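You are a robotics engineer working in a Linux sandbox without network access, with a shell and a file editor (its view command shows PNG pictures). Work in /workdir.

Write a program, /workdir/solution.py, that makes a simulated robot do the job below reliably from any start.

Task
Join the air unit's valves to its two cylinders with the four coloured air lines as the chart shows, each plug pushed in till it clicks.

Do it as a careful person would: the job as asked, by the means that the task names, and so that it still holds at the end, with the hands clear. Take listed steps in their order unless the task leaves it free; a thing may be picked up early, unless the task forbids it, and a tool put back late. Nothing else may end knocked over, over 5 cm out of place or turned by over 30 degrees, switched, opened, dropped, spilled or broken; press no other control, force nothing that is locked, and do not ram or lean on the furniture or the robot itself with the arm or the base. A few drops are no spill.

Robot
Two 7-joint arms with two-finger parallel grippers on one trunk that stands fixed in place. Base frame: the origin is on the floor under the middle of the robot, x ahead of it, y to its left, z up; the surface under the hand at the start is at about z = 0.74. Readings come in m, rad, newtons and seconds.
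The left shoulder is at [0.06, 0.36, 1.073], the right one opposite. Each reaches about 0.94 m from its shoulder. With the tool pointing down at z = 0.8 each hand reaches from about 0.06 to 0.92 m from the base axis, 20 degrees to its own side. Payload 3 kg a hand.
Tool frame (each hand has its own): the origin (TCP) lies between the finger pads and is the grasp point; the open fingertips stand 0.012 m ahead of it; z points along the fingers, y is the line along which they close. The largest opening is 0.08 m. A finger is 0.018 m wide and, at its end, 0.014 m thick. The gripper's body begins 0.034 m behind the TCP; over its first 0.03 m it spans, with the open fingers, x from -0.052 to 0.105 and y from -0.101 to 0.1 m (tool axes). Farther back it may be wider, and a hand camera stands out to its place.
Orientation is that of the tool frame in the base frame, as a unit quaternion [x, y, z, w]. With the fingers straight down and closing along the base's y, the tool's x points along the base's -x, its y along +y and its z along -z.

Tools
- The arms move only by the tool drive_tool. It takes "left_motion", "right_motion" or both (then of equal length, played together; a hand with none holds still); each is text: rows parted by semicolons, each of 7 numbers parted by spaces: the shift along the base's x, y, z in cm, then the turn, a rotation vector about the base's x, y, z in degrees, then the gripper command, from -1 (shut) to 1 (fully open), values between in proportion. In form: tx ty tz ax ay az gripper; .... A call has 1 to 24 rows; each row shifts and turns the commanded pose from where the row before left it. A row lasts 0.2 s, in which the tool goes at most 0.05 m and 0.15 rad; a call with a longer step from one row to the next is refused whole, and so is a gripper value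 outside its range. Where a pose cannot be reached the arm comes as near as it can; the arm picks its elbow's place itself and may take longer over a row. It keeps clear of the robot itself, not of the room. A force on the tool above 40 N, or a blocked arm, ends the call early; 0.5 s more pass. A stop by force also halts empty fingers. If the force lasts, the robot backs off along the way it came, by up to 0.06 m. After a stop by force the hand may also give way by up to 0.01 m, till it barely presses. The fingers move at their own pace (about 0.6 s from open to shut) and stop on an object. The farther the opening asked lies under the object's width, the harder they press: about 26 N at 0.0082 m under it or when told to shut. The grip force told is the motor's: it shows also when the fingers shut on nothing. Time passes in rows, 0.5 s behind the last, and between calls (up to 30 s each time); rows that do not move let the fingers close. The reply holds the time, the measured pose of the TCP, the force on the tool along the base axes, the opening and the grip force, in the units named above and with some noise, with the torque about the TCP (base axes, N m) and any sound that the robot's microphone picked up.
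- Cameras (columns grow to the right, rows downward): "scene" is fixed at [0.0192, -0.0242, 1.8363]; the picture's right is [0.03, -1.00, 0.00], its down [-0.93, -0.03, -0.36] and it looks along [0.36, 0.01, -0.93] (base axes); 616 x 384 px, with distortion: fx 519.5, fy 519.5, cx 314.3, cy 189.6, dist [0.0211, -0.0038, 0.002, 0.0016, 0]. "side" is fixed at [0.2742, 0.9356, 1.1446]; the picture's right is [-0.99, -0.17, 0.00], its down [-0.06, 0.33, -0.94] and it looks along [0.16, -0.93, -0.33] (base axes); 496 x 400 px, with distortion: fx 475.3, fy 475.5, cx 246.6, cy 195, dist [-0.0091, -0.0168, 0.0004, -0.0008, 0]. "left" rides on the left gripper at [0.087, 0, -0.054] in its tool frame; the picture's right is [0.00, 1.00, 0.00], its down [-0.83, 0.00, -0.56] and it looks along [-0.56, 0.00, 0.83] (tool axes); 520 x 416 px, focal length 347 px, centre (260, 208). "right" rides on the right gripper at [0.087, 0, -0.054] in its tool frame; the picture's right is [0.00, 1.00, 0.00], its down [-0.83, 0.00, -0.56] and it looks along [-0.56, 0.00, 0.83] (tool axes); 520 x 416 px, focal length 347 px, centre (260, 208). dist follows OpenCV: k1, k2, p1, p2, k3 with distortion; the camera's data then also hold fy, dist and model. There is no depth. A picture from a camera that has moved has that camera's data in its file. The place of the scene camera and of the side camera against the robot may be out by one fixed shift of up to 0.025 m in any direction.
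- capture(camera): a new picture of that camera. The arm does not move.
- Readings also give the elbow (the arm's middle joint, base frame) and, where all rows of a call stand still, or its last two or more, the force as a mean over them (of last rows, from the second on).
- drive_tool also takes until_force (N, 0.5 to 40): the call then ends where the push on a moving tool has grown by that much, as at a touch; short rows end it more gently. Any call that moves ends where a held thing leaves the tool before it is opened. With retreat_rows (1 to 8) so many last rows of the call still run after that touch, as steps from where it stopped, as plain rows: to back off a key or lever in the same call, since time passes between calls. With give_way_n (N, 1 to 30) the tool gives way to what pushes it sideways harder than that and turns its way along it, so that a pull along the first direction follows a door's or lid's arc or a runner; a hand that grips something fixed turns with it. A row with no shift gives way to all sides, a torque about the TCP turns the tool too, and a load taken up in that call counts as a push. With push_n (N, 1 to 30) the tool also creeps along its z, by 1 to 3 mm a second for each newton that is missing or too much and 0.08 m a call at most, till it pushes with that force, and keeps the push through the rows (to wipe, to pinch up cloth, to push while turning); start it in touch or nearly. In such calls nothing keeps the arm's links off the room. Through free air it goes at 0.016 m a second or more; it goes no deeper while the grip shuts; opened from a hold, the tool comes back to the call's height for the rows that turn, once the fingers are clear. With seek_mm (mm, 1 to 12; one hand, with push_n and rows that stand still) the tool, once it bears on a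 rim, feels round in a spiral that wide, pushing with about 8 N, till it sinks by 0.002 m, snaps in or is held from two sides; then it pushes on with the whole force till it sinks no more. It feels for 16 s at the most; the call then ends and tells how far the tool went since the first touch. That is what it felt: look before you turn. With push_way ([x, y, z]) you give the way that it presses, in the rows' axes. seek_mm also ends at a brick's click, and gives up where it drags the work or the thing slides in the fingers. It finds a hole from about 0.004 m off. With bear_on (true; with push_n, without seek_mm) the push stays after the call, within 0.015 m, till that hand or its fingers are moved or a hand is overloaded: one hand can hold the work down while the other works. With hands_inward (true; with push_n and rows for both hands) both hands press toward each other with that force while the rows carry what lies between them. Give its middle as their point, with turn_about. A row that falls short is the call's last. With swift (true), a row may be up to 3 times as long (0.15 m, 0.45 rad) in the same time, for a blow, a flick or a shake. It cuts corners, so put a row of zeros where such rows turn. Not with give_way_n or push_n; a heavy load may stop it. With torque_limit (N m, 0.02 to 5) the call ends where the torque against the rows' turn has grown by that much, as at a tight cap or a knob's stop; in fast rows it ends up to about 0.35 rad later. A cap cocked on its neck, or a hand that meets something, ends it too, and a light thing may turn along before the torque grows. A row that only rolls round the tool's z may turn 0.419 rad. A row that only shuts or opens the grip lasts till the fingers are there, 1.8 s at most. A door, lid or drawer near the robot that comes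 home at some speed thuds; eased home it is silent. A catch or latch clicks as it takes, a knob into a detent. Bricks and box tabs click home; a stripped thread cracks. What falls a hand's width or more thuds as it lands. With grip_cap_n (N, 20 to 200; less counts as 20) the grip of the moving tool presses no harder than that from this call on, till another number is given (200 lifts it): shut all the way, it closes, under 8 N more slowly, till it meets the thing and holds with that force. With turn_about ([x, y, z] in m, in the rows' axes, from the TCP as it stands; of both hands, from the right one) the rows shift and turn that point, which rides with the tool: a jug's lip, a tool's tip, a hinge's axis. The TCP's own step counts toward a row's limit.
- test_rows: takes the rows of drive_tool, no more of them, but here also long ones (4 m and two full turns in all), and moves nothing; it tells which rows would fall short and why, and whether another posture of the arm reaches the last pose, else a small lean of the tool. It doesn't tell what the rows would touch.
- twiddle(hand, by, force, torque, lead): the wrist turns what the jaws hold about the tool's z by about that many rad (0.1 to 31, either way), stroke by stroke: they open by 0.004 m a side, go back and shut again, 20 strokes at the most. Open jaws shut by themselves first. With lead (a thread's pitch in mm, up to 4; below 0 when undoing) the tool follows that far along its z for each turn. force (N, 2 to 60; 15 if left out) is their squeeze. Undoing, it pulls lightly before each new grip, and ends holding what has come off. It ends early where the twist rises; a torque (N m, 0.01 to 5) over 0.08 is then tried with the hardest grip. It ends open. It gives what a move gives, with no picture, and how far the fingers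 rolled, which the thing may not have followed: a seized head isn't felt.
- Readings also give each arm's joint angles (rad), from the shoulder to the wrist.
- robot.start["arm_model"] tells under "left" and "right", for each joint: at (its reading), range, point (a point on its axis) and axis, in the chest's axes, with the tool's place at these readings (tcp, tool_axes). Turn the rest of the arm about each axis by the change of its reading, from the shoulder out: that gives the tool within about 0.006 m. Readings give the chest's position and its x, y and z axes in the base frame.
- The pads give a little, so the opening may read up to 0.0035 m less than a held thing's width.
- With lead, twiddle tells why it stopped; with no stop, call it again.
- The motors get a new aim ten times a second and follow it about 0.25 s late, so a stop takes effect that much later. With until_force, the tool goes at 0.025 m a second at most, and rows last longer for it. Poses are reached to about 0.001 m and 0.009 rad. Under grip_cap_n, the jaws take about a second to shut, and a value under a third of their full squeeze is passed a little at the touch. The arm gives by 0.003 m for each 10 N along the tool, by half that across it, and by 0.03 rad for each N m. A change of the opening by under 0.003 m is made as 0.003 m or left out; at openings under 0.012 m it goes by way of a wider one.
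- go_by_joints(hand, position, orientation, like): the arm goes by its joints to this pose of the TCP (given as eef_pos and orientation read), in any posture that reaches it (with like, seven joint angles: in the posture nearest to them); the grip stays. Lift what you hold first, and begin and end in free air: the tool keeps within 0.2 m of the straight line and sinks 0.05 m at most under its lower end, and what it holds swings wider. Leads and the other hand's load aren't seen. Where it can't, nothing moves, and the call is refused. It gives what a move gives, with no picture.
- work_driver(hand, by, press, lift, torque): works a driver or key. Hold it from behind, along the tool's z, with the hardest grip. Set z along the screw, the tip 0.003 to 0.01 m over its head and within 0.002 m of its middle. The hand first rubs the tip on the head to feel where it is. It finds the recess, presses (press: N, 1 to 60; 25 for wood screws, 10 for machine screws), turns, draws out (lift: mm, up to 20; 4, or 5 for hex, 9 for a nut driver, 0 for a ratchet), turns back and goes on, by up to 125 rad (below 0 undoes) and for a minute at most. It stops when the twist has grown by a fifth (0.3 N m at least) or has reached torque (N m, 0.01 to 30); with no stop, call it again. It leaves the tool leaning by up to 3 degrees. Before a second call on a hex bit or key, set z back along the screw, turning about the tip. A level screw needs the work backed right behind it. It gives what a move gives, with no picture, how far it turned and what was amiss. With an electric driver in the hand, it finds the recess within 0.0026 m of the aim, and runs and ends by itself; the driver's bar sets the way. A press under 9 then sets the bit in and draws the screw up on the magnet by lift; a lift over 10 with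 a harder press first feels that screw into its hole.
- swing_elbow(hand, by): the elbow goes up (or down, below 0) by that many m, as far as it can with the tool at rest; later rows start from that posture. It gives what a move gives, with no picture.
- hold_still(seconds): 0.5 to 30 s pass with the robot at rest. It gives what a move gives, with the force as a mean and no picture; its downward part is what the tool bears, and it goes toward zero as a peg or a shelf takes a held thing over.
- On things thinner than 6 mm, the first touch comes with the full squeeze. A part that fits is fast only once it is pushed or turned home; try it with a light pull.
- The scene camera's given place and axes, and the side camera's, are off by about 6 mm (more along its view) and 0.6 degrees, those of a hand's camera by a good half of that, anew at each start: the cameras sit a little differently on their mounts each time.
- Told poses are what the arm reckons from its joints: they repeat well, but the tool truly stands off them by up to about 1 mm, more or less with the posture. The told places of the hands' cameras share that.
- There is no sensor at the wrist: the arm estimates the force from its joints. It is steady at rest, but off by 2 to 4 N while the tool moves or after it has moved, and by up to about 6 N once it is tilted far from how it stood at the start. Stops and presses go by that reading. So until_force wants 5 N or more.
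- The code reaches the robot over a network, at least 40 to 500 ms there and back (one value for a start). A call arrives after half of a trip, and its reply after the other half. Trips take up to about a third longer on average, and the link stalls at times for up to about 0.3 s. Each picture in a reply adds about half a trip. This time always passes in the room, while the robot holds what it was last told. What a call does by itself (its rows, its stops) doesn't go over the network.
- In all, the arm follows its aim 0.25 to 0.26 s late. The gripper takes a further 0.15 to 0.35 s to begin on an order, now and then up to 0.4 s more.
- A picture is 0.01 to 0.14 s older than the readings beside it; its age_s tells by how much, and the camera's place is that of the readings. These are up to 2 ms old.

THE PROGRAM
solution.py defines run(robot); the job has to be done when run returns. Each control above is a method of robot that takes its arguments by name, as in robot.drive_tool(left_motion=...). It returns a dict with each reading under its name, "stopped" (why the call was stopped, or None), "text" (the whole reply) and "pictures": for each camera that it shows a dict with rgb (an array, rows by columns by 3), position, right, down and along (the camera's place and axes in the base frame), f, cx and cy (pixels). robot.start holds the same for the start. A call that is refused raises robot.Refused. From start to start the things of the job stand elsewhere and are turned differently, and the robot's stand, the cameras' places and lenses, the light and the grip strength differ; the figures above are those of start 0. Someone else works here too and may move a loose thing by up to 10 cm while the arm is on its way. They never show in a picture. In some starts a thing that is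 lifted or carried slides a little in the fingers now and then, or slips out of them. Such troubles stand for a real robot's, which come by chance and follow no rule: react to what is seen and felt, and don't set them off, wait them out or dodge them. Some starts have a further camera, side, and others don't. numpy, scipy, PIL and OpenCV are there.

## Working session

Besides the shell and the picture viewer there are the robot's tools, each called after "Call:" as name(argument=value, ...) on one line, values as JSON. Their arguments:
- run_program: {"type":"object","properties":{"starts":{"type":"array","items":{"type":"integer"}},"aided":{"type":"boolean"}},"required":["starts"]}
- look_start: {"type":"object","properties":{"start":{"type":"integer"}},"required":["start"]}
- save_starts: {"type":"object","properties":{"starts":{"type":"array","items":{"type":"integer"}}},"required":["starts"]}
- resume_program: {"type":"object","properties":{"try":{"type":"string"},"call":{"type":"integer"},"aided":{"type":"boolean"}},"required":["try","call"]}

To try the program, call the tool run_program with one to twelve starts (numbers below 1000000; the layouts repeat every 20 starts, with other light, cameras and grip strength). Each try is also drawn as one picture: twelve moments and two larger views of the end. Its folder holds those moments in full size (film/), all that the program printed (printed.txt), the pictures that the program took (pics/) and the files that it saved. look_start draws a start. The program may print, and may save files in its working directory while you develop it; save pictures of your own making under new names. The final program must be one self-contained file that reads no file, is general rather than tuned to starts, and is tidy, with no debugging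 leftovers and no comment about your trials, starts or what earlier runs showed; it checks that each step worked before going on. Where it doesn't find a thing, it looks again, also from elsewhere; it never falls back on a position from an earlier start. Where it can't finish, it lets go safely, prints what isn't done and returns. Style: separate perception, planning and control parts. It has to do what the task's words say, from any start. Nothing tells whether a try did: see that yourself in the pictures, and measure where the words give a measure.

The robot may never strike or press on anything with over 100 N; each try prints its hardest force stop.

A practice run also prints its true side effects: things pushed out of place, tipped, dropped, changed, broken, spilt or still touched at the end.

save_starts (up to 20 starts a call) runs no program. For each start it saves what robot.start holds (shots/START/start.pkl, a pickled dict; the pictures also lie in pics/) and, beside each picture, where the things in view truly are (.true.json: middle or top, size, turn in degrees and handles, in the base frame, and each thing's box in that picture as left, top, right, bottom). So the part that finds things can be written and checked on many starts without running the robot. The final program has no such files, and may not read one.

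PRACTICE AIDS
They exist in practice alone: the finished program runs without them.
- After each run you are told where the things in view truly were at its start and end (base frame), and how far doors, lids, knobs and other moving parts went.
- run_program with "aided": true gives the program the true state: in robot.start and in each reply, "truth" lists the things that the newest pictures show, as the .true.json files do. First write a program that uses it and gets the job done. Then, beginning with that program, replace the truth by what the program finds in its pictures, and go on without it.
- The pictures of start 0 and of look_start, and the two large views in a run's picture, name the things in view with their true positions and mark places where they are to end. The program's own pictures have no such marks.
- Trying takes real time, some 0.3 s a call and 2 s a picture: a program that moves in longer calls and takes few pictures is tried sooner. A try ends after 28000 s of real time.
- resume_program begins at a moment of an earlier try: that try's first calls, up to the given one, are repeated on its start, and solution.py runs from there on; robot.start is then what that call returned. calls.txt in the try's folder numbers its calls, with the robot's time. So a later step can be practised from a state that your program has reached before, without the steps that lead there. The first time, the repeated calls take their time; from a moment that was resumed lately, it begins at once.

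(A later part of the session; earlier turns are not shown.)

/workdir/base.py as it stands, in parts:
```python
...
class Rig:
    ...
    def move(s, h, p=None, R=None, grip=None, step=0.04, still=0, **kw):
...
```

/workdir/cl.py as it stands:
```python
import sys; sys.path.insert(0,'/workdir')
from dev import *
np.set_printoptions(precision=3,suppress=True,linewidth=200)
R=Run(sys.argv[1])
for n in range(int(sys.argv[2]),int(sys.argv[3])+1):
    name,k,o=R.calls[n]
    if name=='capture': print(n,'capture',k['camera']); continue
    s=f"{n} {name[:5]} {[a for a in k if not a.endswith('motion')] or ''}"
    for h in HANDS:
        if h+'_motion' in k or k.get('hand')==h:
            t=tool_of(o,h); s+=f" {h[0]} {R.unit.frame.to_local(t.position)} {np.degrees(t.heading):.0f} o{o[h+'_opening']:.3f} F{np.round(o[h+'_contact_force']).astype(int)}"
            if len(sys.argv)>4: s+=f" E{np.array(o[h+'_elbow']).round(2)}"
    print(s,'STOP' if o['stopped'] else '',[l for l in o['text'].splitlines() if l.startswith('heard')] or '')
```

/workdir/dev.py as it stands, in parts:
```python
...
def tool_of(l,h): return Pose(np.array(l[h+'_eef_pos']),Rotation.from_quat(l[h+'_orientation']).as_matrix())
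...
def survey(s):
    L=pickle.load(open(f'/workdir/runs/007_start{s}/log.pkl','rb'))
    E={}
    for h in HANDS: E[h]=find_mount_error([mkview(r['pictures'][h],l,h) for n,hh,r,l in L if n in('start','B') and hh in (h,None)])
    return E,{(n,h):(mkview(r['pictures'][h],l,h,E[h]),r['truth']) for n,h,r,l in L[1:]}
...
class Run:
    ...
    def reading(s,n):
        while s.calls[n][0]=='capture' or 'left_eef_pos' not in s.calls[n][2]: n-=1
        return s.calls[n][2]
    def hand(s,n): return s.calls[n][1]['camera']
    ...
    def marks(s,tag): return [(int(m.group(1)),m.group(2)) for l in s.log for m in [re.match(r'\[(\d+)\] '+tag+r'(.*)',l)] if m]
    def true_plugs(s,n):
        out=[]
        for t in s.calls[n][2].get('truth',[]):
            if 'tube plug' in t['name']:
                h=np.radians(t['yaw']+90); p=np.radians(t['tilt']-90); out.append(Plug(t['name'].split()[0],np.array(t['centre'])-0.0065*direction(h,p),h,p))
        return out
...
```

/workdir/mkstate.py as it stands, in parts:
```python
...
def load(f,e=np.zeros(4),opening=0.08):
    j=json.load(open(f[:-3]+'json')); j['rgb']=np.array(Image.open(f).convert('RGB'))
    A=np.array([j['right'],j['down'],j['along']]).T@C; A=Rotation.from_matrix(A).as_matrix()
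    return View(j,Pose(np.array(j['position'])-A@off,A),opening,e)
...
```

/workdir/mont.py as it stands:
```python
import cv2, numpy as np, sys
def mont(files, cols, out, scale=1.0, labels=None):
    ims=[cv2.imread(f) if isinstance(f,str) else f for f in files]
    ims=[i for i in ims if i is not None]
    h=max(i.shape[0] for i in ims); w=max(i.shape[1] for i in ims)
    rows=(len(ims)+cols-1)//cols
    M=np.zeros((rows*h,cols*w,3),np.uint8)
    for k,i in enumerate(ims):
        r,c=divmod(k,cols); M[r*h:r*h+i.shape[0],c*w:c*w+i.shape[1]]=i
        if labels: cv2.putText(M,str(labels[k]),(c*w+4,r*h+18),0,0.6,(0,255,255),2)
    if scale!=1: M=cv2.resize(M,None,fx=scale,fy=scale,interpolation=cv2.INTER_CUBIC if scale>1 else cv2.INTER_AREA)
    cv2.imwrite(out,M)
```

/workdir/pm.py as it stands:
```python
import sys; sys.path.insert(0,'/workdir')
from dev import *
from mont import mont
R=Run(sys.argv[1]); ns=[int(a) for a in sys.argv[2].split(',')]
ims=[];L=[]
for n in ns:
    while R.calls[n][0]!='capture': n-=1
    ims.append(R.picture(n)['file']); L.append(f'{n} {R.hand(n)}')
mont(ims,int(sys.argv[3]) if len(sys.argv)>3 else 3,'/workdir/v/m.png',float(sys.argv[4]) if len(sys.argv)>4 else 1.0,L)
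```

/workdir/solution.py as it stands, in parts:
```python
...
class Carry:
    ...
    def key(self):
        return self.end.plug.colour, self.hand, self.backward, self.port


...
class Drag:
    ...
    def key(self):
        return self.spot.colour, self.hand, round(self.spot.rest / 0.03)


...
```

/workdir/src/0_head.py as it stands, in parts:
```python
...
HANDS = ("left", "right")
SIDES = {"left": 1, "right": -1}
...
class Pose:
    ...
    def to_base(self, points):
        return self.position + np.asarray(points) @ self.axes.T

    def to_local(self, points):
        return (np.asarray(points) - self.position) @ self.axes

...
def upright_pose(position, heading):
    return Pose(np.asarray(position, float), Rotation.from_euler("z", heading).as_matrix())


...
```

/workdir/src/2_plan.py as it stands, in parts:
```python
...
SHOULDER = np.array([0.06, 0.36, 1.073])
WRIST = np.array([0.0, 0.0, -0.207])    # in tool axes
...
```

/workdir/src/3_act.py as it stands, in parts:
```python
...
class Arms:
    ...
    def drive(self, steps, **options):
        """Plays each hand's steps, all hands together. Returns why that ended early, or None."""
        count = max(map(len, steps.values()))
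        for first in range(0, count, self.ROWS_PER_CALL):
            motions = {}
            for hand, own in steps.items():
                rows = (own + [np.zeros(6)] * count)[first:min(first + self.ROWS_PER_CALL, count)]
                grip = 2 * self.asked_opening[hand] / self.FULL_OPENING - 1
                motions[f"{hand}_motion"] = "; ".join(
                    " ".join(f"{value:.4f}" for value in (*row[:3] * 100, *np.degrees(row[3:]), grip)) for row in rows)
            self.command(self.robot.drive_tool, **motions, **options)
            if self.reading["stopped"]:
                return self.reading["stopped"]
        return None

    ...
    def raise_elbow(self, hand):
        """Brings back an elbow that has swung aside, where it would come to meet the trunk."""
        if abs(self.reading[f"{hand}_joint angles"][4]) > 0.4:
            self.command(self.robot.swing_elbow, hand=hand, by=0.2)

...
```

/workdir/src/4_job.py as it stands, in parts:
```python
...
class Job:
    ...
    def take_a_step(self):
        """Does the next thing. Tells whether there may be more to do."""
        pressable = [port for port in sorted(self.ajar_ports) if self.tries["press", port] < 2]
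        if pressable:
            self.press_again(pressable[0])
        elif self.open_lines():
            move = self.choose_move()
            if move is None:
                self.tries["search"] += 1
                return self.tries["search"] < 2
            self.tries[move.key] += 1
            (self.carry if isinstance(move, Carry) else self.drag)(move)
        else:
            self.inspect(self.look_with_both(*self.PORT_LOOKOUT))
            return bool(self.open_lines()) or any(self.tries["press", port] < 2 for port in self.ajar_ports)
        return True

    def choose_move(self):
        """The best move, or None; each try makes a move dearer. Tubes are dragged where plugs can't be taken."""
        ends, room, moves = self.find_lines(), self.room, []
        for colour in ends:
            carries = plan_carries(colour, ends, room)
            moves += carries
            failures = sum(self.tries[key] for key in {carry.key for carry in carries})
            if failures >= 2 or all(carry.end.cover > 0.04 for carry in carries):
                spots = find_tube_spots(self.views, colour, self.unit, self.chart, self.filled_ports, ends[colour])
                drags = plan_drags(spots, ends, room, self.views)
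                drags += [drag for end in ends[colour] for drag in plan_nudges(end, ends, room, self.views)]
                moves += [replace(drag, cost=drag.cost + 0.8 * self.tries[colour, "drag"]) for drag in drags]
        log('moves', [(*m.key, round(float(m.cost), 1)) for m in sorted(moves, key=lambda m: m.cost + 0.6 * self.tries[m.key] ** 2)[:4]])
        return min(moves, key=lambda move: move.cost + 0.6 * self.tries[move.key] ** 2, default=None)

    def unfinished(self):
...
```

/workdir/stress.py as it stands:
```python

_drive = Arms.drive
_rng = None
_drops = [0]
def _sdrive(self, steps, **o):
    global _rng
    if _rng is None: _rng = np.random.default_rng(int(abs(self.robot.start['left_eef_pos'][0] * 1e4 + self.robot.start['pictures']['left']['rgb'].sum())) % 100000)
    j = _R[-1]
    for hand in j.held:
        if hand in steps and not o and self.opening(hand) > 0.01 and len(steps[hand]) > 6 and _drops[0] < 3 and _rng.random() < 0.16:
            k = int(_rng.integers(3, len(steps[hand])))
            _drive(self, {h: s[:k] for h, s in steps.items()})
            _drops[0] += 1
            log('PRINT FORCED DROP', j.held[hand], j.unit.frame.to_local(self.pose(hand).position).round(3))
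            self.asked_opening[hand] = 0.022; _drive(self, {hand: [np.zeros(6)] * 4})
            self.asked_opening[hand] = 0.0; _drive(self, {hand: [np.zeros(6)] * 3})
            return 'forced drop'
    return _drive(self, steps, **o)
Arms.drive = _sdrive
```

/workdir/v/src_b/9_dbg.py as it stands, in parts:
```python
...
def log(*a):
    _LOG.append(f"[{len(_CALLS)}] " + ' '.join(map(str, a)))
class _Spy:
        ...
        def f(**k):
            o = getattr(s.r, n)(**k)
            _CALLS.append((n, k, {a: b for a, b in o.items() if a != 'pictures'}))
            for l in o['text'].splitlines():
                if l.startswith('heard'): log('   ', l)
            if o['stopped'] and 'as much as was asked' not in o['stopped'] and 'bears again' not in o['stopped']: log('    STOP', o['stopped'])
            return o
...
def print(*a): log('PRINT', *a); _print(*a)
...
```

Call:
run_program(starts=[400,402,404,405,406,407,408,411,412,413,414,415], aided=true)

```text
start 400: the program ran to its end; ended at 678 s after 298 calls; force stops 0; side effects: none; picture: runs/043_start400/film.png
truly, at the start (base frame, m): blue air line middle [0.473, -0.372, 0.743]; blue tube plug middle [0.556, -0.321, 0.747], turned -71.0 degrees; blue tube plug middle [0.57, -0.362, 0.747], turned -71.0 degrees; red air line middle [0.525, 0.463, 0.743]; red tube plug middle [0.617, 0.428, 0.747], turned -124.0 degrees; red tube plug middle [0.592, 0.392, 0.747], turned -124.0 degrees; yellow air line middle [0.363, 0.3, 0.743]; yellow tube plug middle [0.453, 0.338, 0.747], turned -80.0 degrees; yellow tube plug middle [0.461, 0.295, 0.747], turned -80.0 degrees; green air line middle [0.295, -0.468, 0.743]; green tube plug middle [0.381, -0.423, 0.747], turned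 -75.0 degrees; green tube plug middle [0.392, -0.465, 0.747], turned -75.0 degrees; air line chart middle [0.668, -0.044, 0.875], turned -100.0 degrees; tied tube coil middle [0.85, 0.41, 0.751], turned -160.0 degrees
truly, at the end (base frame, m): blue air line middle [0.34, 0.082, 0.761]; blue tube plug middle [0.432, 0.118, 0.782], turned -90.0 degrees; blue tube plug middle [0.431, 0.047, 0.782], turned -90.0 degrees; red air line middle [0.347, 0.097, 0.766]; red tube plug middle [0.432, 0.186, 0.782], turned -90.0 degrees; red tube plug middle [0.431, 0.009, 0.782], turned -90.0 degrees; yellow air line middle [0.348, -0.117, 0.765]; yellow tube plug middle [0.431, -0.029, 0.782], turned -90.0 degrees; yellow tube plug middle [0.431, -0.206, 0.782], turned -90.0 degrees; green air line middle [0.342, -0.096, 0.76]; green tube plug middle [0.431, -0.067, 0.782], turned -90.0 degrees; green tube plug middle [0.431, -0.138, 0.782], turned -90.0 degrees
Setback: the right hand ended 0.169 m short (forced drop)
Setback: the left hand ended 0.030 m short (forced drop)
Setback: the right hand ended 0.236 m short (forced drop)
All four lines are joined as the chart shows.

start 402: the program ran to its end; ended at 607 s after 264 calls; force stops 0; side effects: none; picture: runs/043_start402/film.png
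truly, at the start (base frame, m): blue air line middle [0.273, -0.245, 0.743]; blue tube plug middle [0.364, -0.28, 0.747], turned -124.0 degrees; blue tube plug middle [0.34, -0.316, 0.747], turned -124.0 degrees; red air line middle [0.471, 0.348, 0.743]; red tube plug middle [0.569, 0.346, 0.747], turned -104.0 degrees; red tube plug middle [0.558, 0.303, 0.747], turned -104.0 degrees; yellow air line middle [0.375, 0.26, 0.743]; yellow tube plug middle [0.469, 0.234, 0.747], turned -118.0 degrees; yellow tube plug middle [0.449, 0.195, 0.747], turned -118.0 degrees; green air line middle [0.294, -0.447, 0.743]; green tube plug middle [0.384, -0.484, 0.747], turned -126.0 degrees; green tube plug middle [0.358, -0.52, 0.747], turned -126.0 degrees; air line chart middle [0.741, -0.07, 0.875], turned -81.0 degrees
truly, at the end (base frame, m): blue air line middle [0.341, -0.019, 0.761]; blue tube plug middle [0.431, 0.018, 0.782], turned -90.0 degrees; blue tube plug middle [0.431, -0.053, 0.782], turned -90.0 degrees; red air line middle [0.348, -0.003, 0.766]; red tube plug middle [0.431, 0.086, 0.782], turned -90.0 degrees; red tube plug middle [0.431, -0.091, 0.782], turned -90.0 degrees; yellow air line middle [0.347, -0.217, 0.766]; yellow tube plug middle [0.431, -0.129, 0.782], turned -90.0 degrees; yellow tube plug middle [0.431, -0.306, 0.782], turned -90.0 degrees; green air line middle [0.34, -0.2, 0.761]; green tube plug middle [0.431, -0.167, 0.782], turned -90.0 degrees; green tube plug middle [0.431, -0.238, 0.782], turned -90.0 degrees
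Setback: the right hand ended 0.072 m short (forced drop)
Setback: the left hand ended 0.019 m short (forced drop)
All four lines are joined as the chart shows.

start 404: the program ran to its end; ended at 637 s after 306 calls; force stops 0; side effects: none; picture: runs/043_start404/film.png
truly, at the start (base frame, m): blue air line middle [0.578, -0.239, 0.743]; blue tube plug middle [0.679, -0.234, 0.747], turned -112.0 degrees; blue tube plug middle [0.663, -0.275, 0.747], turned -112.0 degrees; red air line middle [0.609, 0.319, 0.743]; red tube plug middle [0.689, 0.361, 0.747], turned -62.0 degrees; red tube plug middle [0.71, 0.322, 0.747], turned -62.0 degrees; yellow air line middle [0.409, 0.393, 0.743]; yellow tube plug middle [0.502, 0.361, 0.747], turned -122.0 degrees; yellow tube plug middle [0.478, 0.324, 0.747], turned -122.0 degrees; green air line middle [0.439, -0.384, 0.743]; green tube plug middle [0.527, -0.34, 0.747], turned -77.0 degrees; green tube plug middle [0.537, -0.383, 0.747], turned -77.0 degrees; air line chart middle [0.869, 0.025, 0.875], turned -96.0 degrees
truly, at the end (base frame, m): blue air line middle [0.442, 0.122, 0.76]; blue tube plug middle [0.532, 0.168, 0.782], turned -90.0 degrees; blue tube plug middle [0.532, 0.097, 0.782], turned -90.0 degrees; red air line middle [0.448, 0.152, 0.766]; red tube plug middle [0.532, 0.236, 0.782], turned -90.0 degrees; red tube plug middle [0.531, 0.059, 0.782], turned -90.0 degrees; yellow air line middle [0.448, -0.07, 0.766]; yellow tube plug middle [0.531, 0.021, 0.782], turned -90.0 degrees; yellow tube plug middle [0.531, -0.156, 0.782], turned -90.0 degrees; green air line middle [0.44, -0.05, 0.761]; green tube plug middle [0.531, -0.017, 0.782], turned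 -90.0 degrees; green tube plug middle [0.531, -0.088, 0.782], turned -90.0 degrees
Setback: the right hand ended 0.170 m short (forced drop)
Setback: the left hand ended 0.029 m short (forced drop)
Setback: the right hand ended 0.024 m short (forced drop)
All four lines are joined as the chart shows.

start 405: the program ran to its end; ended at 847 s after 415 calls; force stops 0; side effects: none; picture: runs/043_start405/film.png
truly, at the start (base frame, m): blue air line middle [0.509, -0.15, 0.746]; blue tube plug middle [0.605, -0.125, 0.747], turned -93.0 degrees; blue tube plug middle [0.603, -0.169, 0.747], turned -93.0 degrees; red air line middle [0.415, 0.501, 0.743]; red tube plug middle [0.496, 0.555, 0.747], turned -69.0 degrees; red tube plug middle [0.512, 0.514, 0.747], turned -69.0 degrees; yellow air line middle [0.312, 0.431, 0.743]; yellow tube plug middle [0.409, 0.442, 0.747], turned -96.0 degrees; yellow tube plug middle [0.404, 0.398, 0.747], turned -96.0 degrees; green air line middle [0.501, -0.325, 0.743]; green tube plug middle [0.579, -0.266, 0.747], turned -66.0 degrees; green tube plug middle [0.597, -0.307, 0.747], turned -66.0 degrees; air line chart middle [0.742, 0.121, 0.875], turned -93.0 degrees
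truly, at the end (base frame, m): blue air line middle [0.352, 0.154, 0.764]; blue tube plug middle [0.432, 0.218, 0.782], turned -90.0 degrees; blue tube plug middle [0.431, 0.147, 0.782], turned -89.0 degrees; red air line middle [0.353, 0.207, 0.762]; red tube plug middle [0.432, 0.286, 0.782], turned -90.0 degrees; red tube plug middle [0.431, 0.109, 0.782], turned -91.0 degrees; yellow air line middle [0.347, -0.018, 0.766]; yellow tube plug middle [0.432, 0.071, 0.782], turned -90.0 degrees; yellow tube plug middle [0.431, -0.106, 0.782], turned -90.0 degrees; green air line middle [0.34, -0.001, 0.761]; green tube plug middle [0.431, 0.033, 0.782], turned -90.0 degrees; green tube plug middle [0.431, -0.038, 0.782], turned -91.0 degrees
Setback: the left hand ended 0.037 m short (forced drop)
Setback: the right hand ended 0.088 m short (forced drop)
Setback: the left hand ended 0.115 m short (forced drop)
Setback: the right hand ended 0.072 m short (no stop was told)
Setback: the right hand ended 0.048 m short (no stop was told)
Setback: the right hand ended 0.124 m short (no stop was told)
Setback: the right hand ended 0.116 m short (no stop was told)
Setback: the right hand ended 0.115 m short (no stop was told)
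Setback: the right hand ended 0.102 m short (no stop was told)
Setback: the red plug did not click into 1B
All four lines are joined as the chart shows.

start 406: the program ran to its end; ended at 698 s after 285 calls; force stops 0; side effects: none; picture: runs/043_start406/film.png
truly, at the start (base frame, m): blue air line middle [0.454, -0.204, 0.743]; blue tube plug middle [0.548, -0.229, 0.747], turned -118.0 degrees; blue tube plug middle [0.528, -0.267, 0.747], turned -118.0 degrees; red air line middle [0.515, 0.421, 0.743]; red tube plug middle [0.578, 0.495, 0.747], turned -53.0 degrees; red tube plug middle [0.604, 0.46, 0.747], turned -53.0 degrees; yellow air line middle [0.665, 0.351, 0.743]; yellow tube plug middle [0.763, 0.35, 0.747], turned -103.0 degrees; yellow tube plug middle [0.752, 0.307, 0.747], turned -103.0 degrees; green air line middle [0.622, -0.291, 0.743]; green tube plug middle [0.716, -0.266, 0.747], turned -89.0 degrees; green tube plug middle [0.717, -0.31, 0.747], turned -89.0 degrees; air line chart middle [0.876, -0.004, 0.875], turned -98.0 degrees
truly, at the end (base frame, m): blue air line middle [0.491, 0.133, 0.76]; blue tube plug middle [0.581, 0.168, 0.782], turned -90.0 degrees; blue tube plug middle [0.581, 0.097, 0.782], turned -90.0 degrees; red air line middle [0.498, 0.149, 0.764]; red tube plug middle [0.581, 0.236, 0.782], turned -90.0 degrees; red tube plug middle [0.581, 0.059, 0.782], turned -90.0 degrees; yellow air line middle [0.497, -0.066, 0.766]; yellow tube plug middle [0.581, 0.021, 0.782], turned -90.0 degrees; yellow tube plug middle [0.581, -0.156, 0.782], turned -90.0 degrees; green air line middle [0.491, -0.062, 0.761]; green tube plug middle [0.581, -0.017, 0.782], turned -90.0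 degrees; green tube plug middle [0.581, -0.088, 0.782], turned -90.0 degrees
Setback: the left hand ended 0.115 m short (forced drop)
Setback: the left hand ended 0.015 m short (forced drop)
Setback: the left hand ended 0.005 m short (forced drop)
All four lines are joined as the chart shows.

start 407: the program ran to its end; ended at 788 s after 334 calls; force stops 0; side effects: none; picture: runs/043_start407/film.png
truly, at the start (base frame, m): blue air line middle [0.485, -0.19, 0.743]; blue tube plug middle [0.58, -0.21, 0.747], turned -115.0 degrees; blue tube plug middle [0.562, -0.25, 0.747], turned -115.0 degrees; red air line middle [0.628, 0.495, 0.743]; red tube plug middle [0.726, 0.498, 0.747], turned -102.0 degrees; red tube plug middle [0.717, 0.454, 0.747], turned -102.0 degrees; yellow air line middle [0.611, 0.367, 0.743]; yellow tube plug middle [0.693, 0.403, 0.747], turned -64.0 degrees; yellow tube plug middle [0.712, 0.364, 0.747], turned -64.0 degrees; green air line middle [0.632, -0.362, 0.743]; green tube plug middle [0.696, -0.288, 0.747], turned -54.0 degrees; green tube plug middle [0.722, -0.324, 0.747], turned -54.0 degrees; air line chart middle [0.828, 0.115, 0.875], turned -90.0 degrees
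truly, at the end (base frame, m): blue air line middle [0.491, 0.18, 0.761]; blue tube plug middle [0.582, 0.218, 0.782], turned -90.0 degrees; blue tube plug middle [0.582, 0.147, 0.782], turned -90.0 degrees; red air line middle [0.497, 0.197, 0.765]; red tube plug middle [0.582, 0.286, 0.782], turned -90.0 degrees; red tube plug middle [0.581, 0.109, 0.782], turned -90.0 degrees; yellow air line middle [0.499, -0.013, 0.765]; yellow tube plug middle [0.582, 0.071, 0.782], turned -90.0 degrees; yellow tube plug middle [0.581, -0.107, 0.782], turned -89.0 degrees; green air line middle [0.491, 0.001, 0.759]; green tube plug middle [0.581, 0.033, 0.782], turned -90.0 degrees; green tube plug middle [0.581, -0.038, 0.781], turned -90.0 degrees
Setback: the right hand ended 0.024 m short (forced drop)
Setback: the left hand ended 0.329 m short (forced drop)
Setback: the left hand ended 0.096 m short (stopped in row 10 (left hand): the held thing left the tool; the commanded pose is now the measured one)
Setback: the right hand ended 0.021 m short (forced drop)
All four lines are joined as the chart shows.

start 408: the program ran to its end; ended at 630 s after 301 calls; force stops 0; side effects: none; picture: runs/043_start408/film.png
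truly, at the start (base frame, m): blue air line middle [0.314, -0.205, 0.743]; blue tube plug middle [0.41, -0.222, 0.747], turned -113.0 degrees; blue tube plug middle [0.393, -0.262, 0.747], turned -113.0 degrees; red air line middle [0.498, 0.465, 0.743]; red tube plug middle [0.595, 0.479, 0.747], turned -95.0 degrees; red tube plug middle [0.591, 0.435, 0.747], turned -95.0 degrees; yellow air line middle [0.554, 0.358, 0.743]; yellow tube plug middle [0.652, 0.361, 0.747], turned -101.0 degrees; yellow tube plug middle [0.644, 0.318, 0.747], turned -101.0 degrees; green air line middle [0.406, -0.357, 0.743]; green tube plug middle [0.503, -0.369, 0.747], turned -110.0 degrees; green tube plug middle [0.487, -0.41, 0.747], turned -110.0 degrees; air line chart middle [0.771, -0.075, 0.875], turned -89.0 degrees
truly, at the end (base frame, m): blue air line middle [0.39, 0.131, 0.761]; blue tube plug middle [0.481, 0.168, 0.782], turned -90.0 degrees; blue tube plug middle [0.481, 0.097, 0.782], turned -90.0 degrees; red air line middle [0.397, 0.148, 0.766]; red tube plug middle [0.481, 0.236, 0.782], turned -90.0 degrees; red tube plug middle [0.481, 0.059, 0.782], turned -90.0 degrees; yellow air line middle [0.397, -0.069, 0.766]; yellow tube plug middle [0.481, 0.021, 0.782], turned -90.0 degrees; yellow tube plug middle [0.481, -0.156, 0.782], turned -90.0 degrees; green air line middle [0.391, -0.052, 0.759]; green tube plug middle [0.481, -0.017, 0.781], turned -90.0 degrees; green tube plug middle [0.481, -0.088, 0.782], turned -90.0 degrees
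Setback: the left hand ended 0.179 m short (forced drop)
Setback: the right hand ended 0.051 m short (forced drop)
All four lines are joined as the chart shows.

start 411: the program ran to its end; ended at 458 s after 214 calls; force stops 0; side effects: none; picture: runs/043_start411/film.png
truly, at the start (base frame, m): blue air line middle [0.588, -0.282, 0.743]; blue tube plug middle [0.665, -0.222, 0.747], turned -65.0 degrees; blue tube plug middle [0.683, -0.262, 0.747], turned -65.0 degrees; red air line middle [0.542, 0.417, 0.743]; red tube plug middle [0.624, 0.471, 0.747], turned -70.0 degrees; red tube plug middle [0.639, 0.429, 0.747], turned -69.0 degrees; yellow air line middle [0.463, 0.372, 0.744]; yellow tube plug middle [0.561, 0.375, 0.747], turned -101.0 degrees; yellow tube plug middle [0.551, 0.329, 0.747], turned -103.0 degrees; green air line middle [0.55, -0.382, 0.743]; green tube plug middle [0.648, -0.38, 0.747], turned -102.0 degrees; green tube plug middle [0.639, -0.423, 0.747], turned -102.0 degrees; air line chart middle [0.804, 0.013, 0.875], turned -87.0 degrees
truly, at the end (base frame, m): blue air line middle [0.44, 0.132, 0.761]; blue tube plug middle [0.531, 0.168, 0.782], turned -89.0 degrees; blue tube plug middle [0.531, 0.097, 0.782], turned -90.0 degrees; red air line middle [0.447, 0.147, 0.766]; red tube plug middle [0.532, 0.236, 0.782], turned -89.0 degrees; red tube plug middle [0.531, 0.059, 0.782], turned -90.0 degrees; yellow air line middle [0.448, -0.069, 0.765]; yellow tube plug middle [0.531, 0.021, 0.782], turned -90.0 degrees; yellow tube plug middle [0.531, -0.156, 0.782], turned -89.0 degrees; green air line middle [0.44, -0.051, 0.76]; green tube plug middle [0.531, -0.017, 0.781], turned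 -91.0 degrees; green tube plug middle [0.531, -0.088, 0.782], turned -90.0 degrees
All four lines are joined as the chart shows.

start 412: the program ran to its end; ended at 1383 s after 591 calls; force stops 0; side effects: none; picture: runs/043_start412/film.png
truly, at the start (base frame, m): blue air line middle [0.301, -0.396, 0.743]; blue tube plug middle [0.391, -0.36, 0.747], turned -81.0 degrees; blue tube plug middle [0.398, -0.403, 0.747], turned -81.0 degrees; red air line middle [0.397, 0.307, 0.743]; red tube plug middle [0.473, 0.369, 0.747], turned -64.0 degrees; red tube plug middle [0.492, 0.33, 0.747], turned -64.0 degrees; yellow air line middle [0.507, 0.186, 0.747]; yellow tube plug middle [0.589, 0.231, 0.747], turned -67.0 degrees; yellow tube plug middle [0.607, 0.19, 0.747], turned -67.0 degrees; green air line middle [0.501, -0.528, 0.743]; green tube plug middle [0.564, -0.454, 0.747], turned -54.0 degrees; green tube plug middle [0.59, -0.489, 0.747], turned -54.0 degrees; air line chart middle [0.728, -0.097, 0.875], turned -84.0 degrees
truly, at the end (base frame, m): blue air line middle [0.34, 0.033, 0.761]; blue tube plug middle [0.432, 0.068, 0.782], turned -90.0 degrees; blue tube plug middle [0.431, -0.003, 0.782], turned -90.0 degrees; red air line middle [0.349, 0.048, 0.762]; red tube plug middle [0.431, 0.136, 0.782], turned -90.0 degrees; red tube plug middle [0.431, -0.041, 0.782], turned -90.0 degrees; yellow air line middle [0.35, -0.172, 0.763]; yellow tube plug middle [0.431, -0.079, 0.783], turned -88.0 degrees; yellow tube plug middle [0.431, -0.256, 0.782], turned -90.0 degrees; green air line middle [0.342, -0.153, 0.757]; green tube plug middle [0.431, -0.117, 0.781], turned -90.0 degrees; green tube plug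 middle [0.431, -0.188, 0.782], turned -90.0 degrees
Setback: the right hand ended 0.077 m short (forced drop)
Setback: the left hand ended 0.023 m short (forced drop)
Setback: the right hand ended 0.224 m short (forced drop)
Setback: the left hand ended 0.521 m short (stopped in row 9 (left hand): the held thing left the tool; the commanded pose is now the measured one)
Setback: the yellow plug has slid between the fingers
Setback: the yellow plug has slid between the fingers
Setback: the yellow plug has slid between the fingers
Setback: the yellow plug has slid between the fingers
Setback: the yellow plug has slid between the fingers
Setback: the yellow plug has slid between the fingers
Setback: the yellow plug has slid between the fingers
All four lines are joined as the chart shows.

start 413: the program ran to its end; ended at 722 s after 334 calls; force stops 0; side effects: none; picture: runs/043_start413/film.png
truly, at the start (base frame, m): blue air line middle [0.329, -0.346, 0.743]; blue tube plug middle [0.427, -0.344, 0.747], turned -102.0 degrees; blue tube plug middle [0.417, -0.387, 0.747], turned -102.0 degrees; red air line middle [0.384, 0.263, 0.743]; red tube plug middle [0.466, 0.317, 0.747], turned -70.0 degrees; red tube plug middle [0.481, 0.275, 0.747], turned -70.0 degrees; yellow air line middle [0.526, 0.173, 0.743]; yellow tube plug middle [0.621, 0.196, 0.747], turned -89.0 degrees; yellow tube plug middle [0.621, 0.152, 0.747], turned -89.0 degrees; green air line middle [0.526, -0.518, 0.743]; green tube plug middle [0.622, -0.5, 0.747], turned -93.0 degrees; green tube plug middle [0.619, -0.544, 0.747], turned -93.0 degrees
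truly, at the end (base frame, m): blue air line middle [0.391, -0.015, 0.761]; blue tube plug middle [0.481, 0.018, 0.782], turned -90.0 degrees; blue tube plug middle [0.481, -0.053, 0.782], turned -90.0 degrees; red air line middle [0.397, -0.003, 0.766]; red tube plug middle [0.481, 0.086, 0.782], turned -90.0 degrees; red tube plug middle [0.481, -0.091, 0.782], turned -90.0 degrees; yellow air line middle [0.399, -0.217, 0.761]; yellow tube plug middle [0.481, -0.129, 0.782], turned -90.0 degrees; yellow tube plug middle [0.481, -0.306, 0.782], turned -90.0 degrees; green air line middle [0.39, -0.197, 0.762]; green tube plug middle [0.481, -0.167, 0.782], turned -90.0 degrees; green tube plug middle [0.481, -0.238, 0.782], turned -90.0 degrees
Setback: the right hand ended 0.004 m short (forced drop)
Setback: the right hand ended 0.035 m short (forced drop)
Setback: the right hand ended 0.254 m short (forced drop)
All four lines are joined as the chart shows.

start 414: the program ran to its end; ended at 867 s after 361 calls; force stops 0; side effects: none; picture: runs/043_start414/film.png
truly, at the start (base frame, m): blue air line middle [0.529, -0.269, 0.743]; blue tube plug middle [0.607, -0.211, 0.747], turned -66.0 degrees; blue tube plug middle [0.625, -0.251, 0.747], turned -66.0 degrees; red air line middle [0.512, 0.399, 0.743]; red tube plug middle [0.594, 0.453, 0.747], turned -70.0 degrees; red tube plug middle [0.609, 0.412, 0.747], turned -70.0 degrees; yellow air line middle [0.29, 0.413, 0.743]; yellow tube plug middle [0.388, 0.412, 0.747], turned -103.0 degrees; yellow tube plug middle [0.377, 0.369, 0.747], turned -103.0 degrees; green air line middle [0.429, -0.222, 0.743]; green tube plug middle [0.519, -0.184, 0.747], turned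 -80.0 degrees; green tube plug middle [0.526, -0.227, 0.747], turned -80.0 degrees; air line chart middle [0.742, 0.121, 0.875], turned -75.0 degrees; levelling foot middle [0.858, -0.321, 0.775], turned -87.0 degrees
truly, at the end (base frame, m): blue air line middle [0.341, 0.179, 0.761]; blue tube plug middle [0.432, 0.218, 0.782], turned -90.0 degrees; blue tube plug middle [0.432, 0.147, 0.782], turned -90.0 degrees; red air line middle [0.348, 0.198, 0.765]; red tube plug middle [0.432, 0.286, 0.782], turned -90.0 degrees; red tube plug middle [0.432, 0.109, 0.782], turned -90.0 degrees; yellow air line middle [0.347, -0.018, 0.77]; yellow tube plug middle [0.431, -0.106, 0.782], turned 90.0 degrees; yellow tube plug middle [0.431, 0.071, 0.782], turned 90.0 degrees; green air line middle [0.34, -0.005, 0.761]; green tube plug middle [0.431, 0.033, 0.782], turned -90.0 degrees; green tube plug middle [0.431, -0.038, 0.782], turned -90.0 degrees
Setback: the right hand ended 0.021 m short (forced drop)
Setback: the left hand ended 0.233 m short (forced drop)
Setback: the left hand ended 0.016 m short (forced drop)
Setback: the left hand ended 0.072 m short (no stop was told)
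Setback: the left hand ended 0.072 m short (no stop was told)
All four lines are joined as the chart shows.

start 415: the program ran to its end; ended at 643 s after 268 calls; force stops 0; side effects: none; picture: runs/043_start415/film.png
truly, at the start (base frame, m): blue air line middle [0.313, -0.37, 0.743]; blue tube plug middle [0.41, -0.381, 0.747], turned -109.0 degrees; blue tube plug middle [0.395, -0.422, 0.747], turned -109.0 degrees; red air line middle [0.451, 0.318, 0.743]; red tube plug middle [0.549, 0.313, 0.747], turned -106.0 degrees; red tube plug middle [0.537, 0.27, 0.747], turned -106.0 degrees; yellow air line middle [0.329, 0.209, 0.743]; yellow tube plug middle [0.425, 0.228, 0.747], turned -92.0 degrees; yellow tube plug middle [0.424, 0.184, 0.747], turned -92.0 degrees; green air line middle [0.279, -0.509, 0.743]; green tube plug middle [0.376, -0.494, 0.747], turned -95.0 degrees; green tube plug middle [0.372, -0.538, 0.747], turned -95.0 degrees; air line chart middle [0.765, -0.11, 0.875], turned -77.0 degrees; levelling foot middle [0.858, -0.521, 0.775], turned -87.0 degrees
truly, at the end (base frame, m): blue air line middle [0.341, -0.019, 0.761]; blue tube plug middle [0.431, 0.018, 0.782], turned -90.0 degrees; blue tube plug middle [0.431, -0.053, 0.782], turned -90.0 degrees; red air line middle [0.348, -0.002, 0.764]; red tube plug middle [0.431, 0.086, 0.782], turned -90.0 degrees; red tube plug middle [0.431, -0.091, 0.782], turned -89.0 degrees; yellow air line middle [0.347, -0.217, 0.766]; yellow tube plug middle [0.431, -0.129, 0.782], turned -90.0 degrees; yellow tube plug middle [0.431, -0.306, 0.782], turned -90.0 degrees; green air line middle [0.34, -0.202, 0.761]; green tube plug middle [0.431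, -0.167, 0.782], turned -90.0 degrees; green tube plug middle [0.431, -0.238, 0.782], turned -90.0 degrees
Setback: the right hand ended 0.129 m short (forced drop)
Setback: the left hand ended 0.167 m short (forced drop)
All four lines are joined as the chart shows.
```

```bash
cd /workdir; F='s/np.int64//g; s/PRINT Setback: //; s/moved \[[^]]*\]//; s/array//'; grep -E "PRINT|grasp|pinch|clinging|not taken|held|touch|pushed" runs/043_start405/log.txt | sed "$F" | cut -c1-130 | sed -n '/0.072 m short/,/did not click/p' | head -40; echo; grep -B3 "short (no stop" runs/043_start414/log.txt | sed "$F" | cut -c1-200; echo; grep -B3 "slid" runs/043_start412/log.txt | grep -E "grasp|held" | sed "$F" | cut -c1-130
```

```text
[258] the right hand ended 0.072 m short (no stop was told)
[269] the right hand ended 0.048 m short (no stop was told)
[280] grasp red  skew 0 lean 6 open 0.026 cost 0.0 clear 0.0284 room inf cover 0.0
[290] held (([-0.5,  0. , -0.6]), -1.5)
[292] touch [-7.7  0.7 -0.1] 0 True
[293] pushed 22 [-0.2  0.9  0.3] 1
[308] the right hand ended 0.124 m short (no stop was told)
[319] the right hand ended 0.116 m short (no stop was told)
[330] the right hand ended 0.115 m short (no stop was told)
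[341] the right hand ended 0.102 m short (no stop was told)
[352] grasp red  skew 36 lean 6 open 0.042 cost 1.47 clear 0.0235 room inf cover 0.059
[358] held (([-1.9,  0. , -1.4]), -7.5)
[360] touch [ 0.   2.  -1.2] 0 False
[361] pushed 22 [ 2.9  1.8 -1.4] 0
[362] pushed 30 [ 3.6  2.  -1.2] 0
[365] held (([-1.5, -0. , -1.1]), -5.5)
[367] touch [-2.1  0.9 -0.3] 0 True
[368] pushed 22 [ 2.8  1.  -1.9] 0
[369] pushed 30 [ 3.1  1.  -1.9] 0
[370] the red plug did not click into 1B

[162] gap 6 [0.9]
[167] ends {'red': [(0.144, 0.36, 20), (0.159, 0.319, 20)], 'yellow': [(-0.2, -0.18, -102)], 'blue': [(0.014, -0.348, 28), (0.031, -0.367, 46)]}
[167] moves [('yellow', 'left', False, 7, 1.0), ('yellow', 'right', False, 7, 1.7), ('blue', 'right', 1, 8.2), ('blue', 'right', 1, 8.2)]
[169] the left hand ended 0.072 m short (no stop was told)
--
[174] gap 6 [0.6]
[179] ends {'red': [(0.144, 0.361, 21), (0.159, 0.319, 20)], 'yellow': [(-0.2, -0.18, -101)], 'blue': [(0.014, -0.348, 28), (0.031, -0.366, 46)]}
[179] moves [('yellow', 'left', False, 7, 1.0), ('yellow', 'right', False, 7, 1.7), ('blue', 'right', 1, 8.2), ('blue', 'right', 1, 8.2)]
[181] the left hand ended 0.072 m short (no stop was told)

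[290] grasp yellow  skew -12 lean 6 open 0.03 cost 0.21 clear 0.0121 room 0.0598 cover 0.0
[301] held (([-2.8, -0. , -3.4]), -16.5)
[341] grasp yellow  skew 0 lean 6 open 0.026 cost 0.0 clear 0.0414 room inf cover 0.0
[351] held (([-3.2, -0. , -5.3]), -16.5)
[371] grasp yellow  skew 0 lean 6 open 0.026 cost 0.0 clear 0.0759 room inf cover 0.0
[381] held (([-3.4,  0. , -5.9]), -18.0)
[447] grasp yellow  skew -12 lean 6 open 0.03 cost 0.21 clear 0.0253 room inf cover 0.0
[453] held (([-2.9, -0. , -3.5]), -17.0)
[473] grasp yellow  skew 0 lean 6 open 0.026 cost 0.0 clear 0.0084 room inf cover 0.0
[479] held (([-3.1,  0. , -4.5]), -19.0)
[497] grasp yellow  skew 0 lean 6 open 0.026 cost 0.0 clear 0.0072 room inf cover 0.0
[503] held (([-3. , -0. , -4.1]), -18.5)
[523] grasp yellow  skew 0 lean 6 open 0.026 cost 0.0 clear 0.0089 room inf cover 0.0
[529] held (([-3.1,  0. , -4.1]), -20.0)
```

```bash
cd /workdir; python3 cl.py 043_start414 168 170 E | cut -c1-200; python3 cl.py 043_start405 257 259 E | cut -c1-200;  python3 cl.py 043_start405 307 308 E| cut -c1-200; python3 - <<'EOF'
from dev import *
for r,n in (('043_start414',169),('043_start405',258),('043_start405',308)):
    R=Run(r); o=R.calls[n][2]; h='left' if '414' in r else 'right'
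    print(r,n,np.round(o[h+'_joint angles'],2),R.unit.frame.position.round(2),[l[:330] for l in o['text'].splitlines() if not l.startswith(('left_','right_','chest','time','truth'))][:2])
print([j['range'] for j in pickle.load(open(glob.glob('shots/*/start.pkl')[0],'rb'))['arm_model']['left']['joints']] if 0 else '')
R=Run('043_start405')
for m,t in R.marks('ends'):
    if 250<m<350: print(m,t.replace('np.int64','')[:110])
EOF
python3 pm.py 043_start412 341,351,373,453,503,529 6 0.6; cp v/m.png v/m1.png; python3 pm.py 043_start405 352,358,365 3 0.6; python3 -c "
from mont import mont; import cv2,glob
a=cv2.imread('v/m1.png'); b=cv2.imread('v/m.png'); P=sorted(glob.glob('runs/043_start414/pics/*_right.png'),key=lambda f:int(f.split('/')[-1].split('_')[0]))
c=cv2.resize(cv2.imread(P[-1]),None,fx=0.6,fy=0.6); import numpy as np
b=np.hstack([b[:c.shape[0]],c[:b.shape[0]]]); mont([a,b],1,'v/m.png')"
```

```text
168 drive  r [-0.12 -0.52  0.37] -0 o0.080 F[-2  1  0] E[-0.1  -0.61  1.2 ]  
169 drive  l [-0.191 -0.117  0.143] -88 o0.040 F[1 2 0] E[-0.18  0.17  1.19]  
170 drive  r [-0.119 -0.52   0.37 ] 0 o0.080 F[-1  1  2] E[-0.1  -0.61  1.2 ]  
257 drive  l [-0.12  0.52  0.37] 0 o0.080 F[-2  0 -1] E[-0.09  0.37  1.36]  
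258 drive  r [-0.1    0.139  0.142] -9 o0.040 F[ 0 -1  0] E[-0.03 -0.07  1.19]  
259 drive  l [-0.12   0.52   0.371] -0 o0.080 F[-2  0  0] E[-0.09  0.37  1.36]  
307 drive  l [-0.12  0.52  0.37] -0 o0.080 F[ 0 -1  0] E[-0.06  0.32  1.38]  
308 drive  r [-0.209  0.048  0.171] 81 o0.020 F[ 0 -1  0] E[-0.12 -0.15  1.24]  
043_start414 169 [ 2.74  1.19 -1.57  2.54  1.44  1.24 -1.33] [0.44 0.09 0.74] ["left hand out of reach, approached as far as the arm can: row 15 (row 15: the arm would meet the robot's body; short by 0.036 m and 0.122 rad)", "left joints allow a turn about the tool's z of: [2.269, 0.0]"]
043_start405 258 [ 2.13  1.13 -1.26  1.74  1.1   1.16  0.72] [0.44 0.09 0.74] ['right hand out of reach, approached as far as the arm can: row 13 (row 13: the arm would meet the other arm; short by 0.03 m and 0.017 rad)', "right joints allow a turn about the tool's z of: [0.0, -5.411]"]
043_start405 308 [ 2.58  0.96 -1.45  2.19  1.09  1.15 -0.87] [0.44 0.09 0.74] ['right hand out of reach, approached as far as the arm can: row 13 (row 13: the arm would meet the other arm; short by 0.019 m and 0.07 rad)', "right joints allow a turn about the tool's z of: [0.0, -3.316]"]

256  {'red': [(-0.099, 0.362, 69), (-0.092, 0.2, -11)]}
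267  {'red': [(-0.099, 0.363, 68), (-0.092, 0.2, -11)]}
278  {'red': [(-0.099, 0.362, 69), (-0.092, 0.2, -10)]}
306  {'red': [(-0.149, 0.055, -72)]}
317  {'red': [(-0.149, 0.055, -72)]}
328  {'red': [(-0.149, 0.055, -72)]}
339  {'red': [(-0.149, 0.055, -72)]}
```

View /workdir/v/m.png

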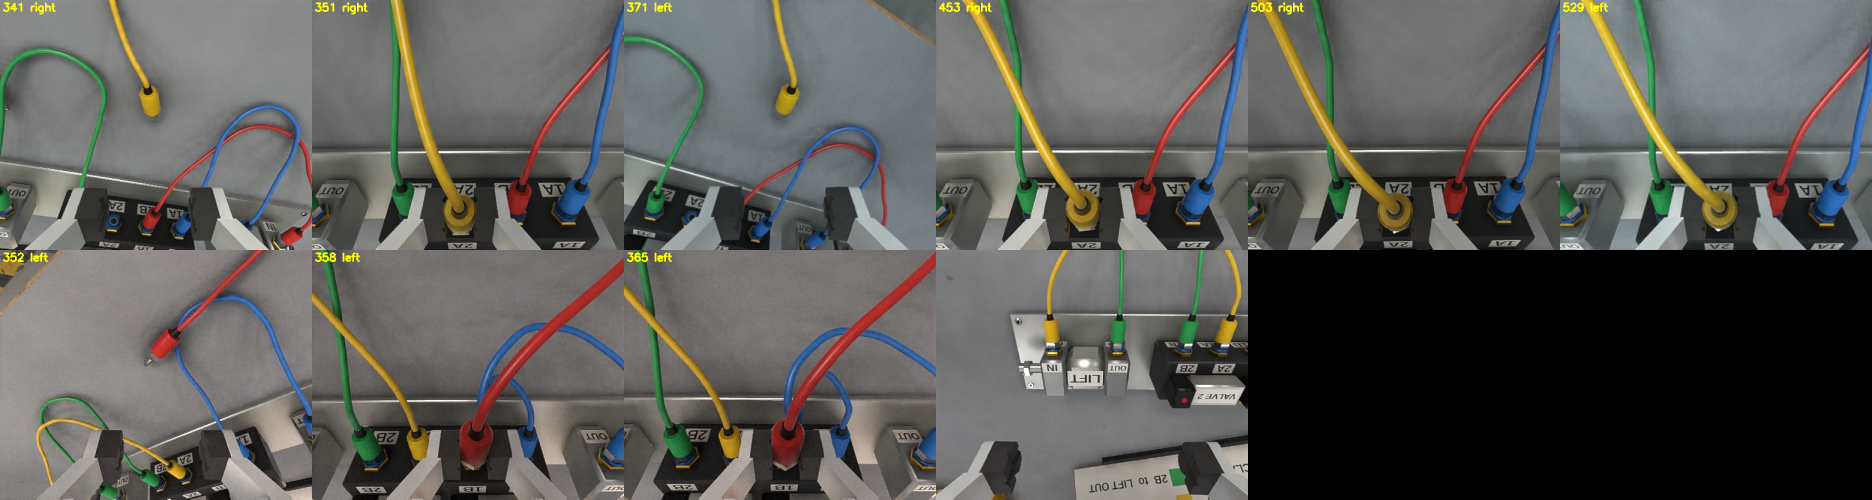

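```bash
cd /workdir; cat > t39.py <<'EOF'
from dev import *
rows=[]
for d in sorted(glob.glob('runs/0[12][0-9]_*')+glob.glob('runs/04[23]_*')):
    if not os.path.exists(d+'/log.txt') or not os.path.exists(d+'/log.pkl'): continue
    try: R=Run(d)
    except Exception: continue
    for n,c in enumerate(R.calls):
        if not c or c[0]!='drive_tool': continue
        for h in HANDS:
            if h+'_motion' in c[1]:
                t=tool_of(c[2],h); x,y,z=t.to_base(WRIST)-SHOULDER*[1,SIDES[h],1]
                bad=[l for l in c[2]['text'].splitlines() if l.startswith(h+' hand out of reach')]
                az=np.degrees(np.arctan2(-SIDES[h]*y,x))
                if az>50: rows.append((az,np.hypot(x,y),t.position[2]-0.74,bool(bad),d[5:8]+d[-4:],n,(re.search(r'would ([^;]*)',bad[0]) or re.search('(short)',bad[0])).group(1) if bad else ''))
import collections
A=np.array([r[:4] for r in rows],float)
for lo in range(50,80,4):
    m=(A[:,0]>=lo)&(A[:,0]<lo+4)
    print(lo,'low ok/bad',int((m&(A[:,2]<0.2)&(A[:,3]==0)).sum()),int((m&(A[:,2]<0.2)&(A[:,3]==1)).sum()),'high ok/bad',int((m&(A[:,2]>=0.2)&(A[:,3]==0)).sum()),int((m&(A[:,2]>=0.2)&(A[:,3]==1)).sum()),len({r[4] for r,k in zip(rows,m) if k}))
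for r in rows:
    if r[3]: print(np.round(r[:3],2),r[4:])
R=Run('043_start412')
for n,t in R.marks('held'):
    if n>290:
        T=tool_of(R.reading(n),R.hand(n)); P=[p for p in R.true_plugs(n) if np.linalg.norm(p.centre-T.position)<0.02]
        print(n,t.replace('array',''),[((1000*upright_pose(T.position,T.heading).to_local(p.centre)).round(1),round(np.degrees(p.pitch))) for p in P])
EOF
python3 t39.py 2>&1 | tail -40 | cut -c1-150
```

```text
50 low ok/bad 897 1 high ok/bad 272 2 92
54 low ok/bad 824 0 high ok/bad 257 0 83
58 low ok/bad 729 0 high ok/bad 233 1 60
62 low ok/bad 474 3 high ok/bad 129 0 48
66 low ok/bad 377 4 high ok/bad 38 1 36
70 low ok/bad 48 4 high ok/bad 3 0 10
74 low ok/bad 0 0 high ok/bad 0 0 0
78 low ok/bad 0 0 high ok/bad 0 0 0
[53.51  0.79  0.28] ('014rt67', 60, 'short')
[50.02  0.78  0.34] ('022t226', 125, 'short')
[53.52  0.31  0.07] ('022t238', 172, "meet the robot's body")
[66.75  0.73  0.37] ('022t238', 221, 'meet the other arm')
[68.76  0.64  0.19] ('022t238', 279, 'meet the other arm')
[68.77  0.64  0.19] ('022t238', 280, 'meet the other arm')
[68.77  0.64  0.19] ('022t238', 281, 'meet the other arm')
[65.83  0.65  0.14] ('043t405', 258, 'meet the other arm')
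[66.45  0.67  0.13] ('043t405', 269, 'meet the other arm')
[70.99  0.53  0.17] ('043t405', 308, 'meet the other arm')
[71.21  0.53  0.17] ('043t405', 319, 'meet the other arm')
[71.32  0.54  0.17] ('043t405', 330, "meet the robot's body")
[71.61  0.54  0.16] ('043t405', 341, "meet the robot's body")
[59.38  0.77  0.35] ('043t413', 237, 'short')
[62.66  0.42  0.14] ('043t414', 169, "meet the robot's body")
[62.77  0.42  0.14] ('043t414', 181, "meet the robot's body")
301  (([-2.8, -0. , -3.4]), -16.5) [(array([-2.7, -0.3, -1.9]), -18)]
351  (([-3.2, -0. , -5.3]), -16.5) [(array([ 0.3, -0.1, -1.8]), -18)]
381  (([-3.4,  0. , -5.9]), -18.0) [(array([-2.5, -0.5, -0.1]), -21)]
411  (([-0.5, -0. , -0.9]), 0.0) [(array([ 1.3,  0.4, -6.3]), -1)]
453  (([-2.9, -0. , -3.5]), -17.0) [(array([-2.7, -0.4, -2.6]), -19)]
479  (([-3.1,  0. , -4.5]), -19.0) [(array([-4. , -1.2, -1.8]), -22)]
503  (([-3. , -0. , -4.1]), -18.5) [(array([-4.4, -1.3, -0.3]), -22)]
529  (([-3.1,  0. , -4.1]), -20.0) [(array([-4.2, -0.6, -1.3]), -23)]
574  (([-2.3, -0. , -3.3]), -9.0) [(array([-2. , -1.1, -3. ]), -12)]
```

```bash
cd /workdir; python3 - <<'EOF'
def sub(f, a, b):
    s = open(f).read(); assert s.count(a) == 1, (f, a, s.count(a)); open(f, 'w').write(s.replace(a, b))
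J='src/4_job.py'
sub(J, '''            self.tries[move.key] += 1
''', '''            self.tries.update([move.key, move.key[:2]])
''')
sub(J, '''        """The best move, or None; each try makes a move dearer. Tubes are dragged where plugs can't be taken."""''', '''        """The best move, or None. Tubes are dragged where plugs can't be taken."""''')
sub(J, '''sorted(moves, key=lambda m: m.cost + 0.6 * self.tries[m.key] ** 2)[:4]])
        return min(moves, key=lambda move: move.cost + 0.6 * self.tries[move.key] ** 2, default=None)
''', '''sorted(moves, key=self.cost_now)[:4]])
        return min(moves, key=self.cost_now, default=None)

    def cost_now(self, move):
        """Each try makes that move dearer, and also the other moves of that hand with that line."""
        return move.cost + 0.6 * self.tries[move.key] ** 2 + 0.4 * self.tries[move.key[:2]]
''')
EOF
./build.sh dbg && cat stress.py >> solution.py
```

```text
1641 solution.py
```

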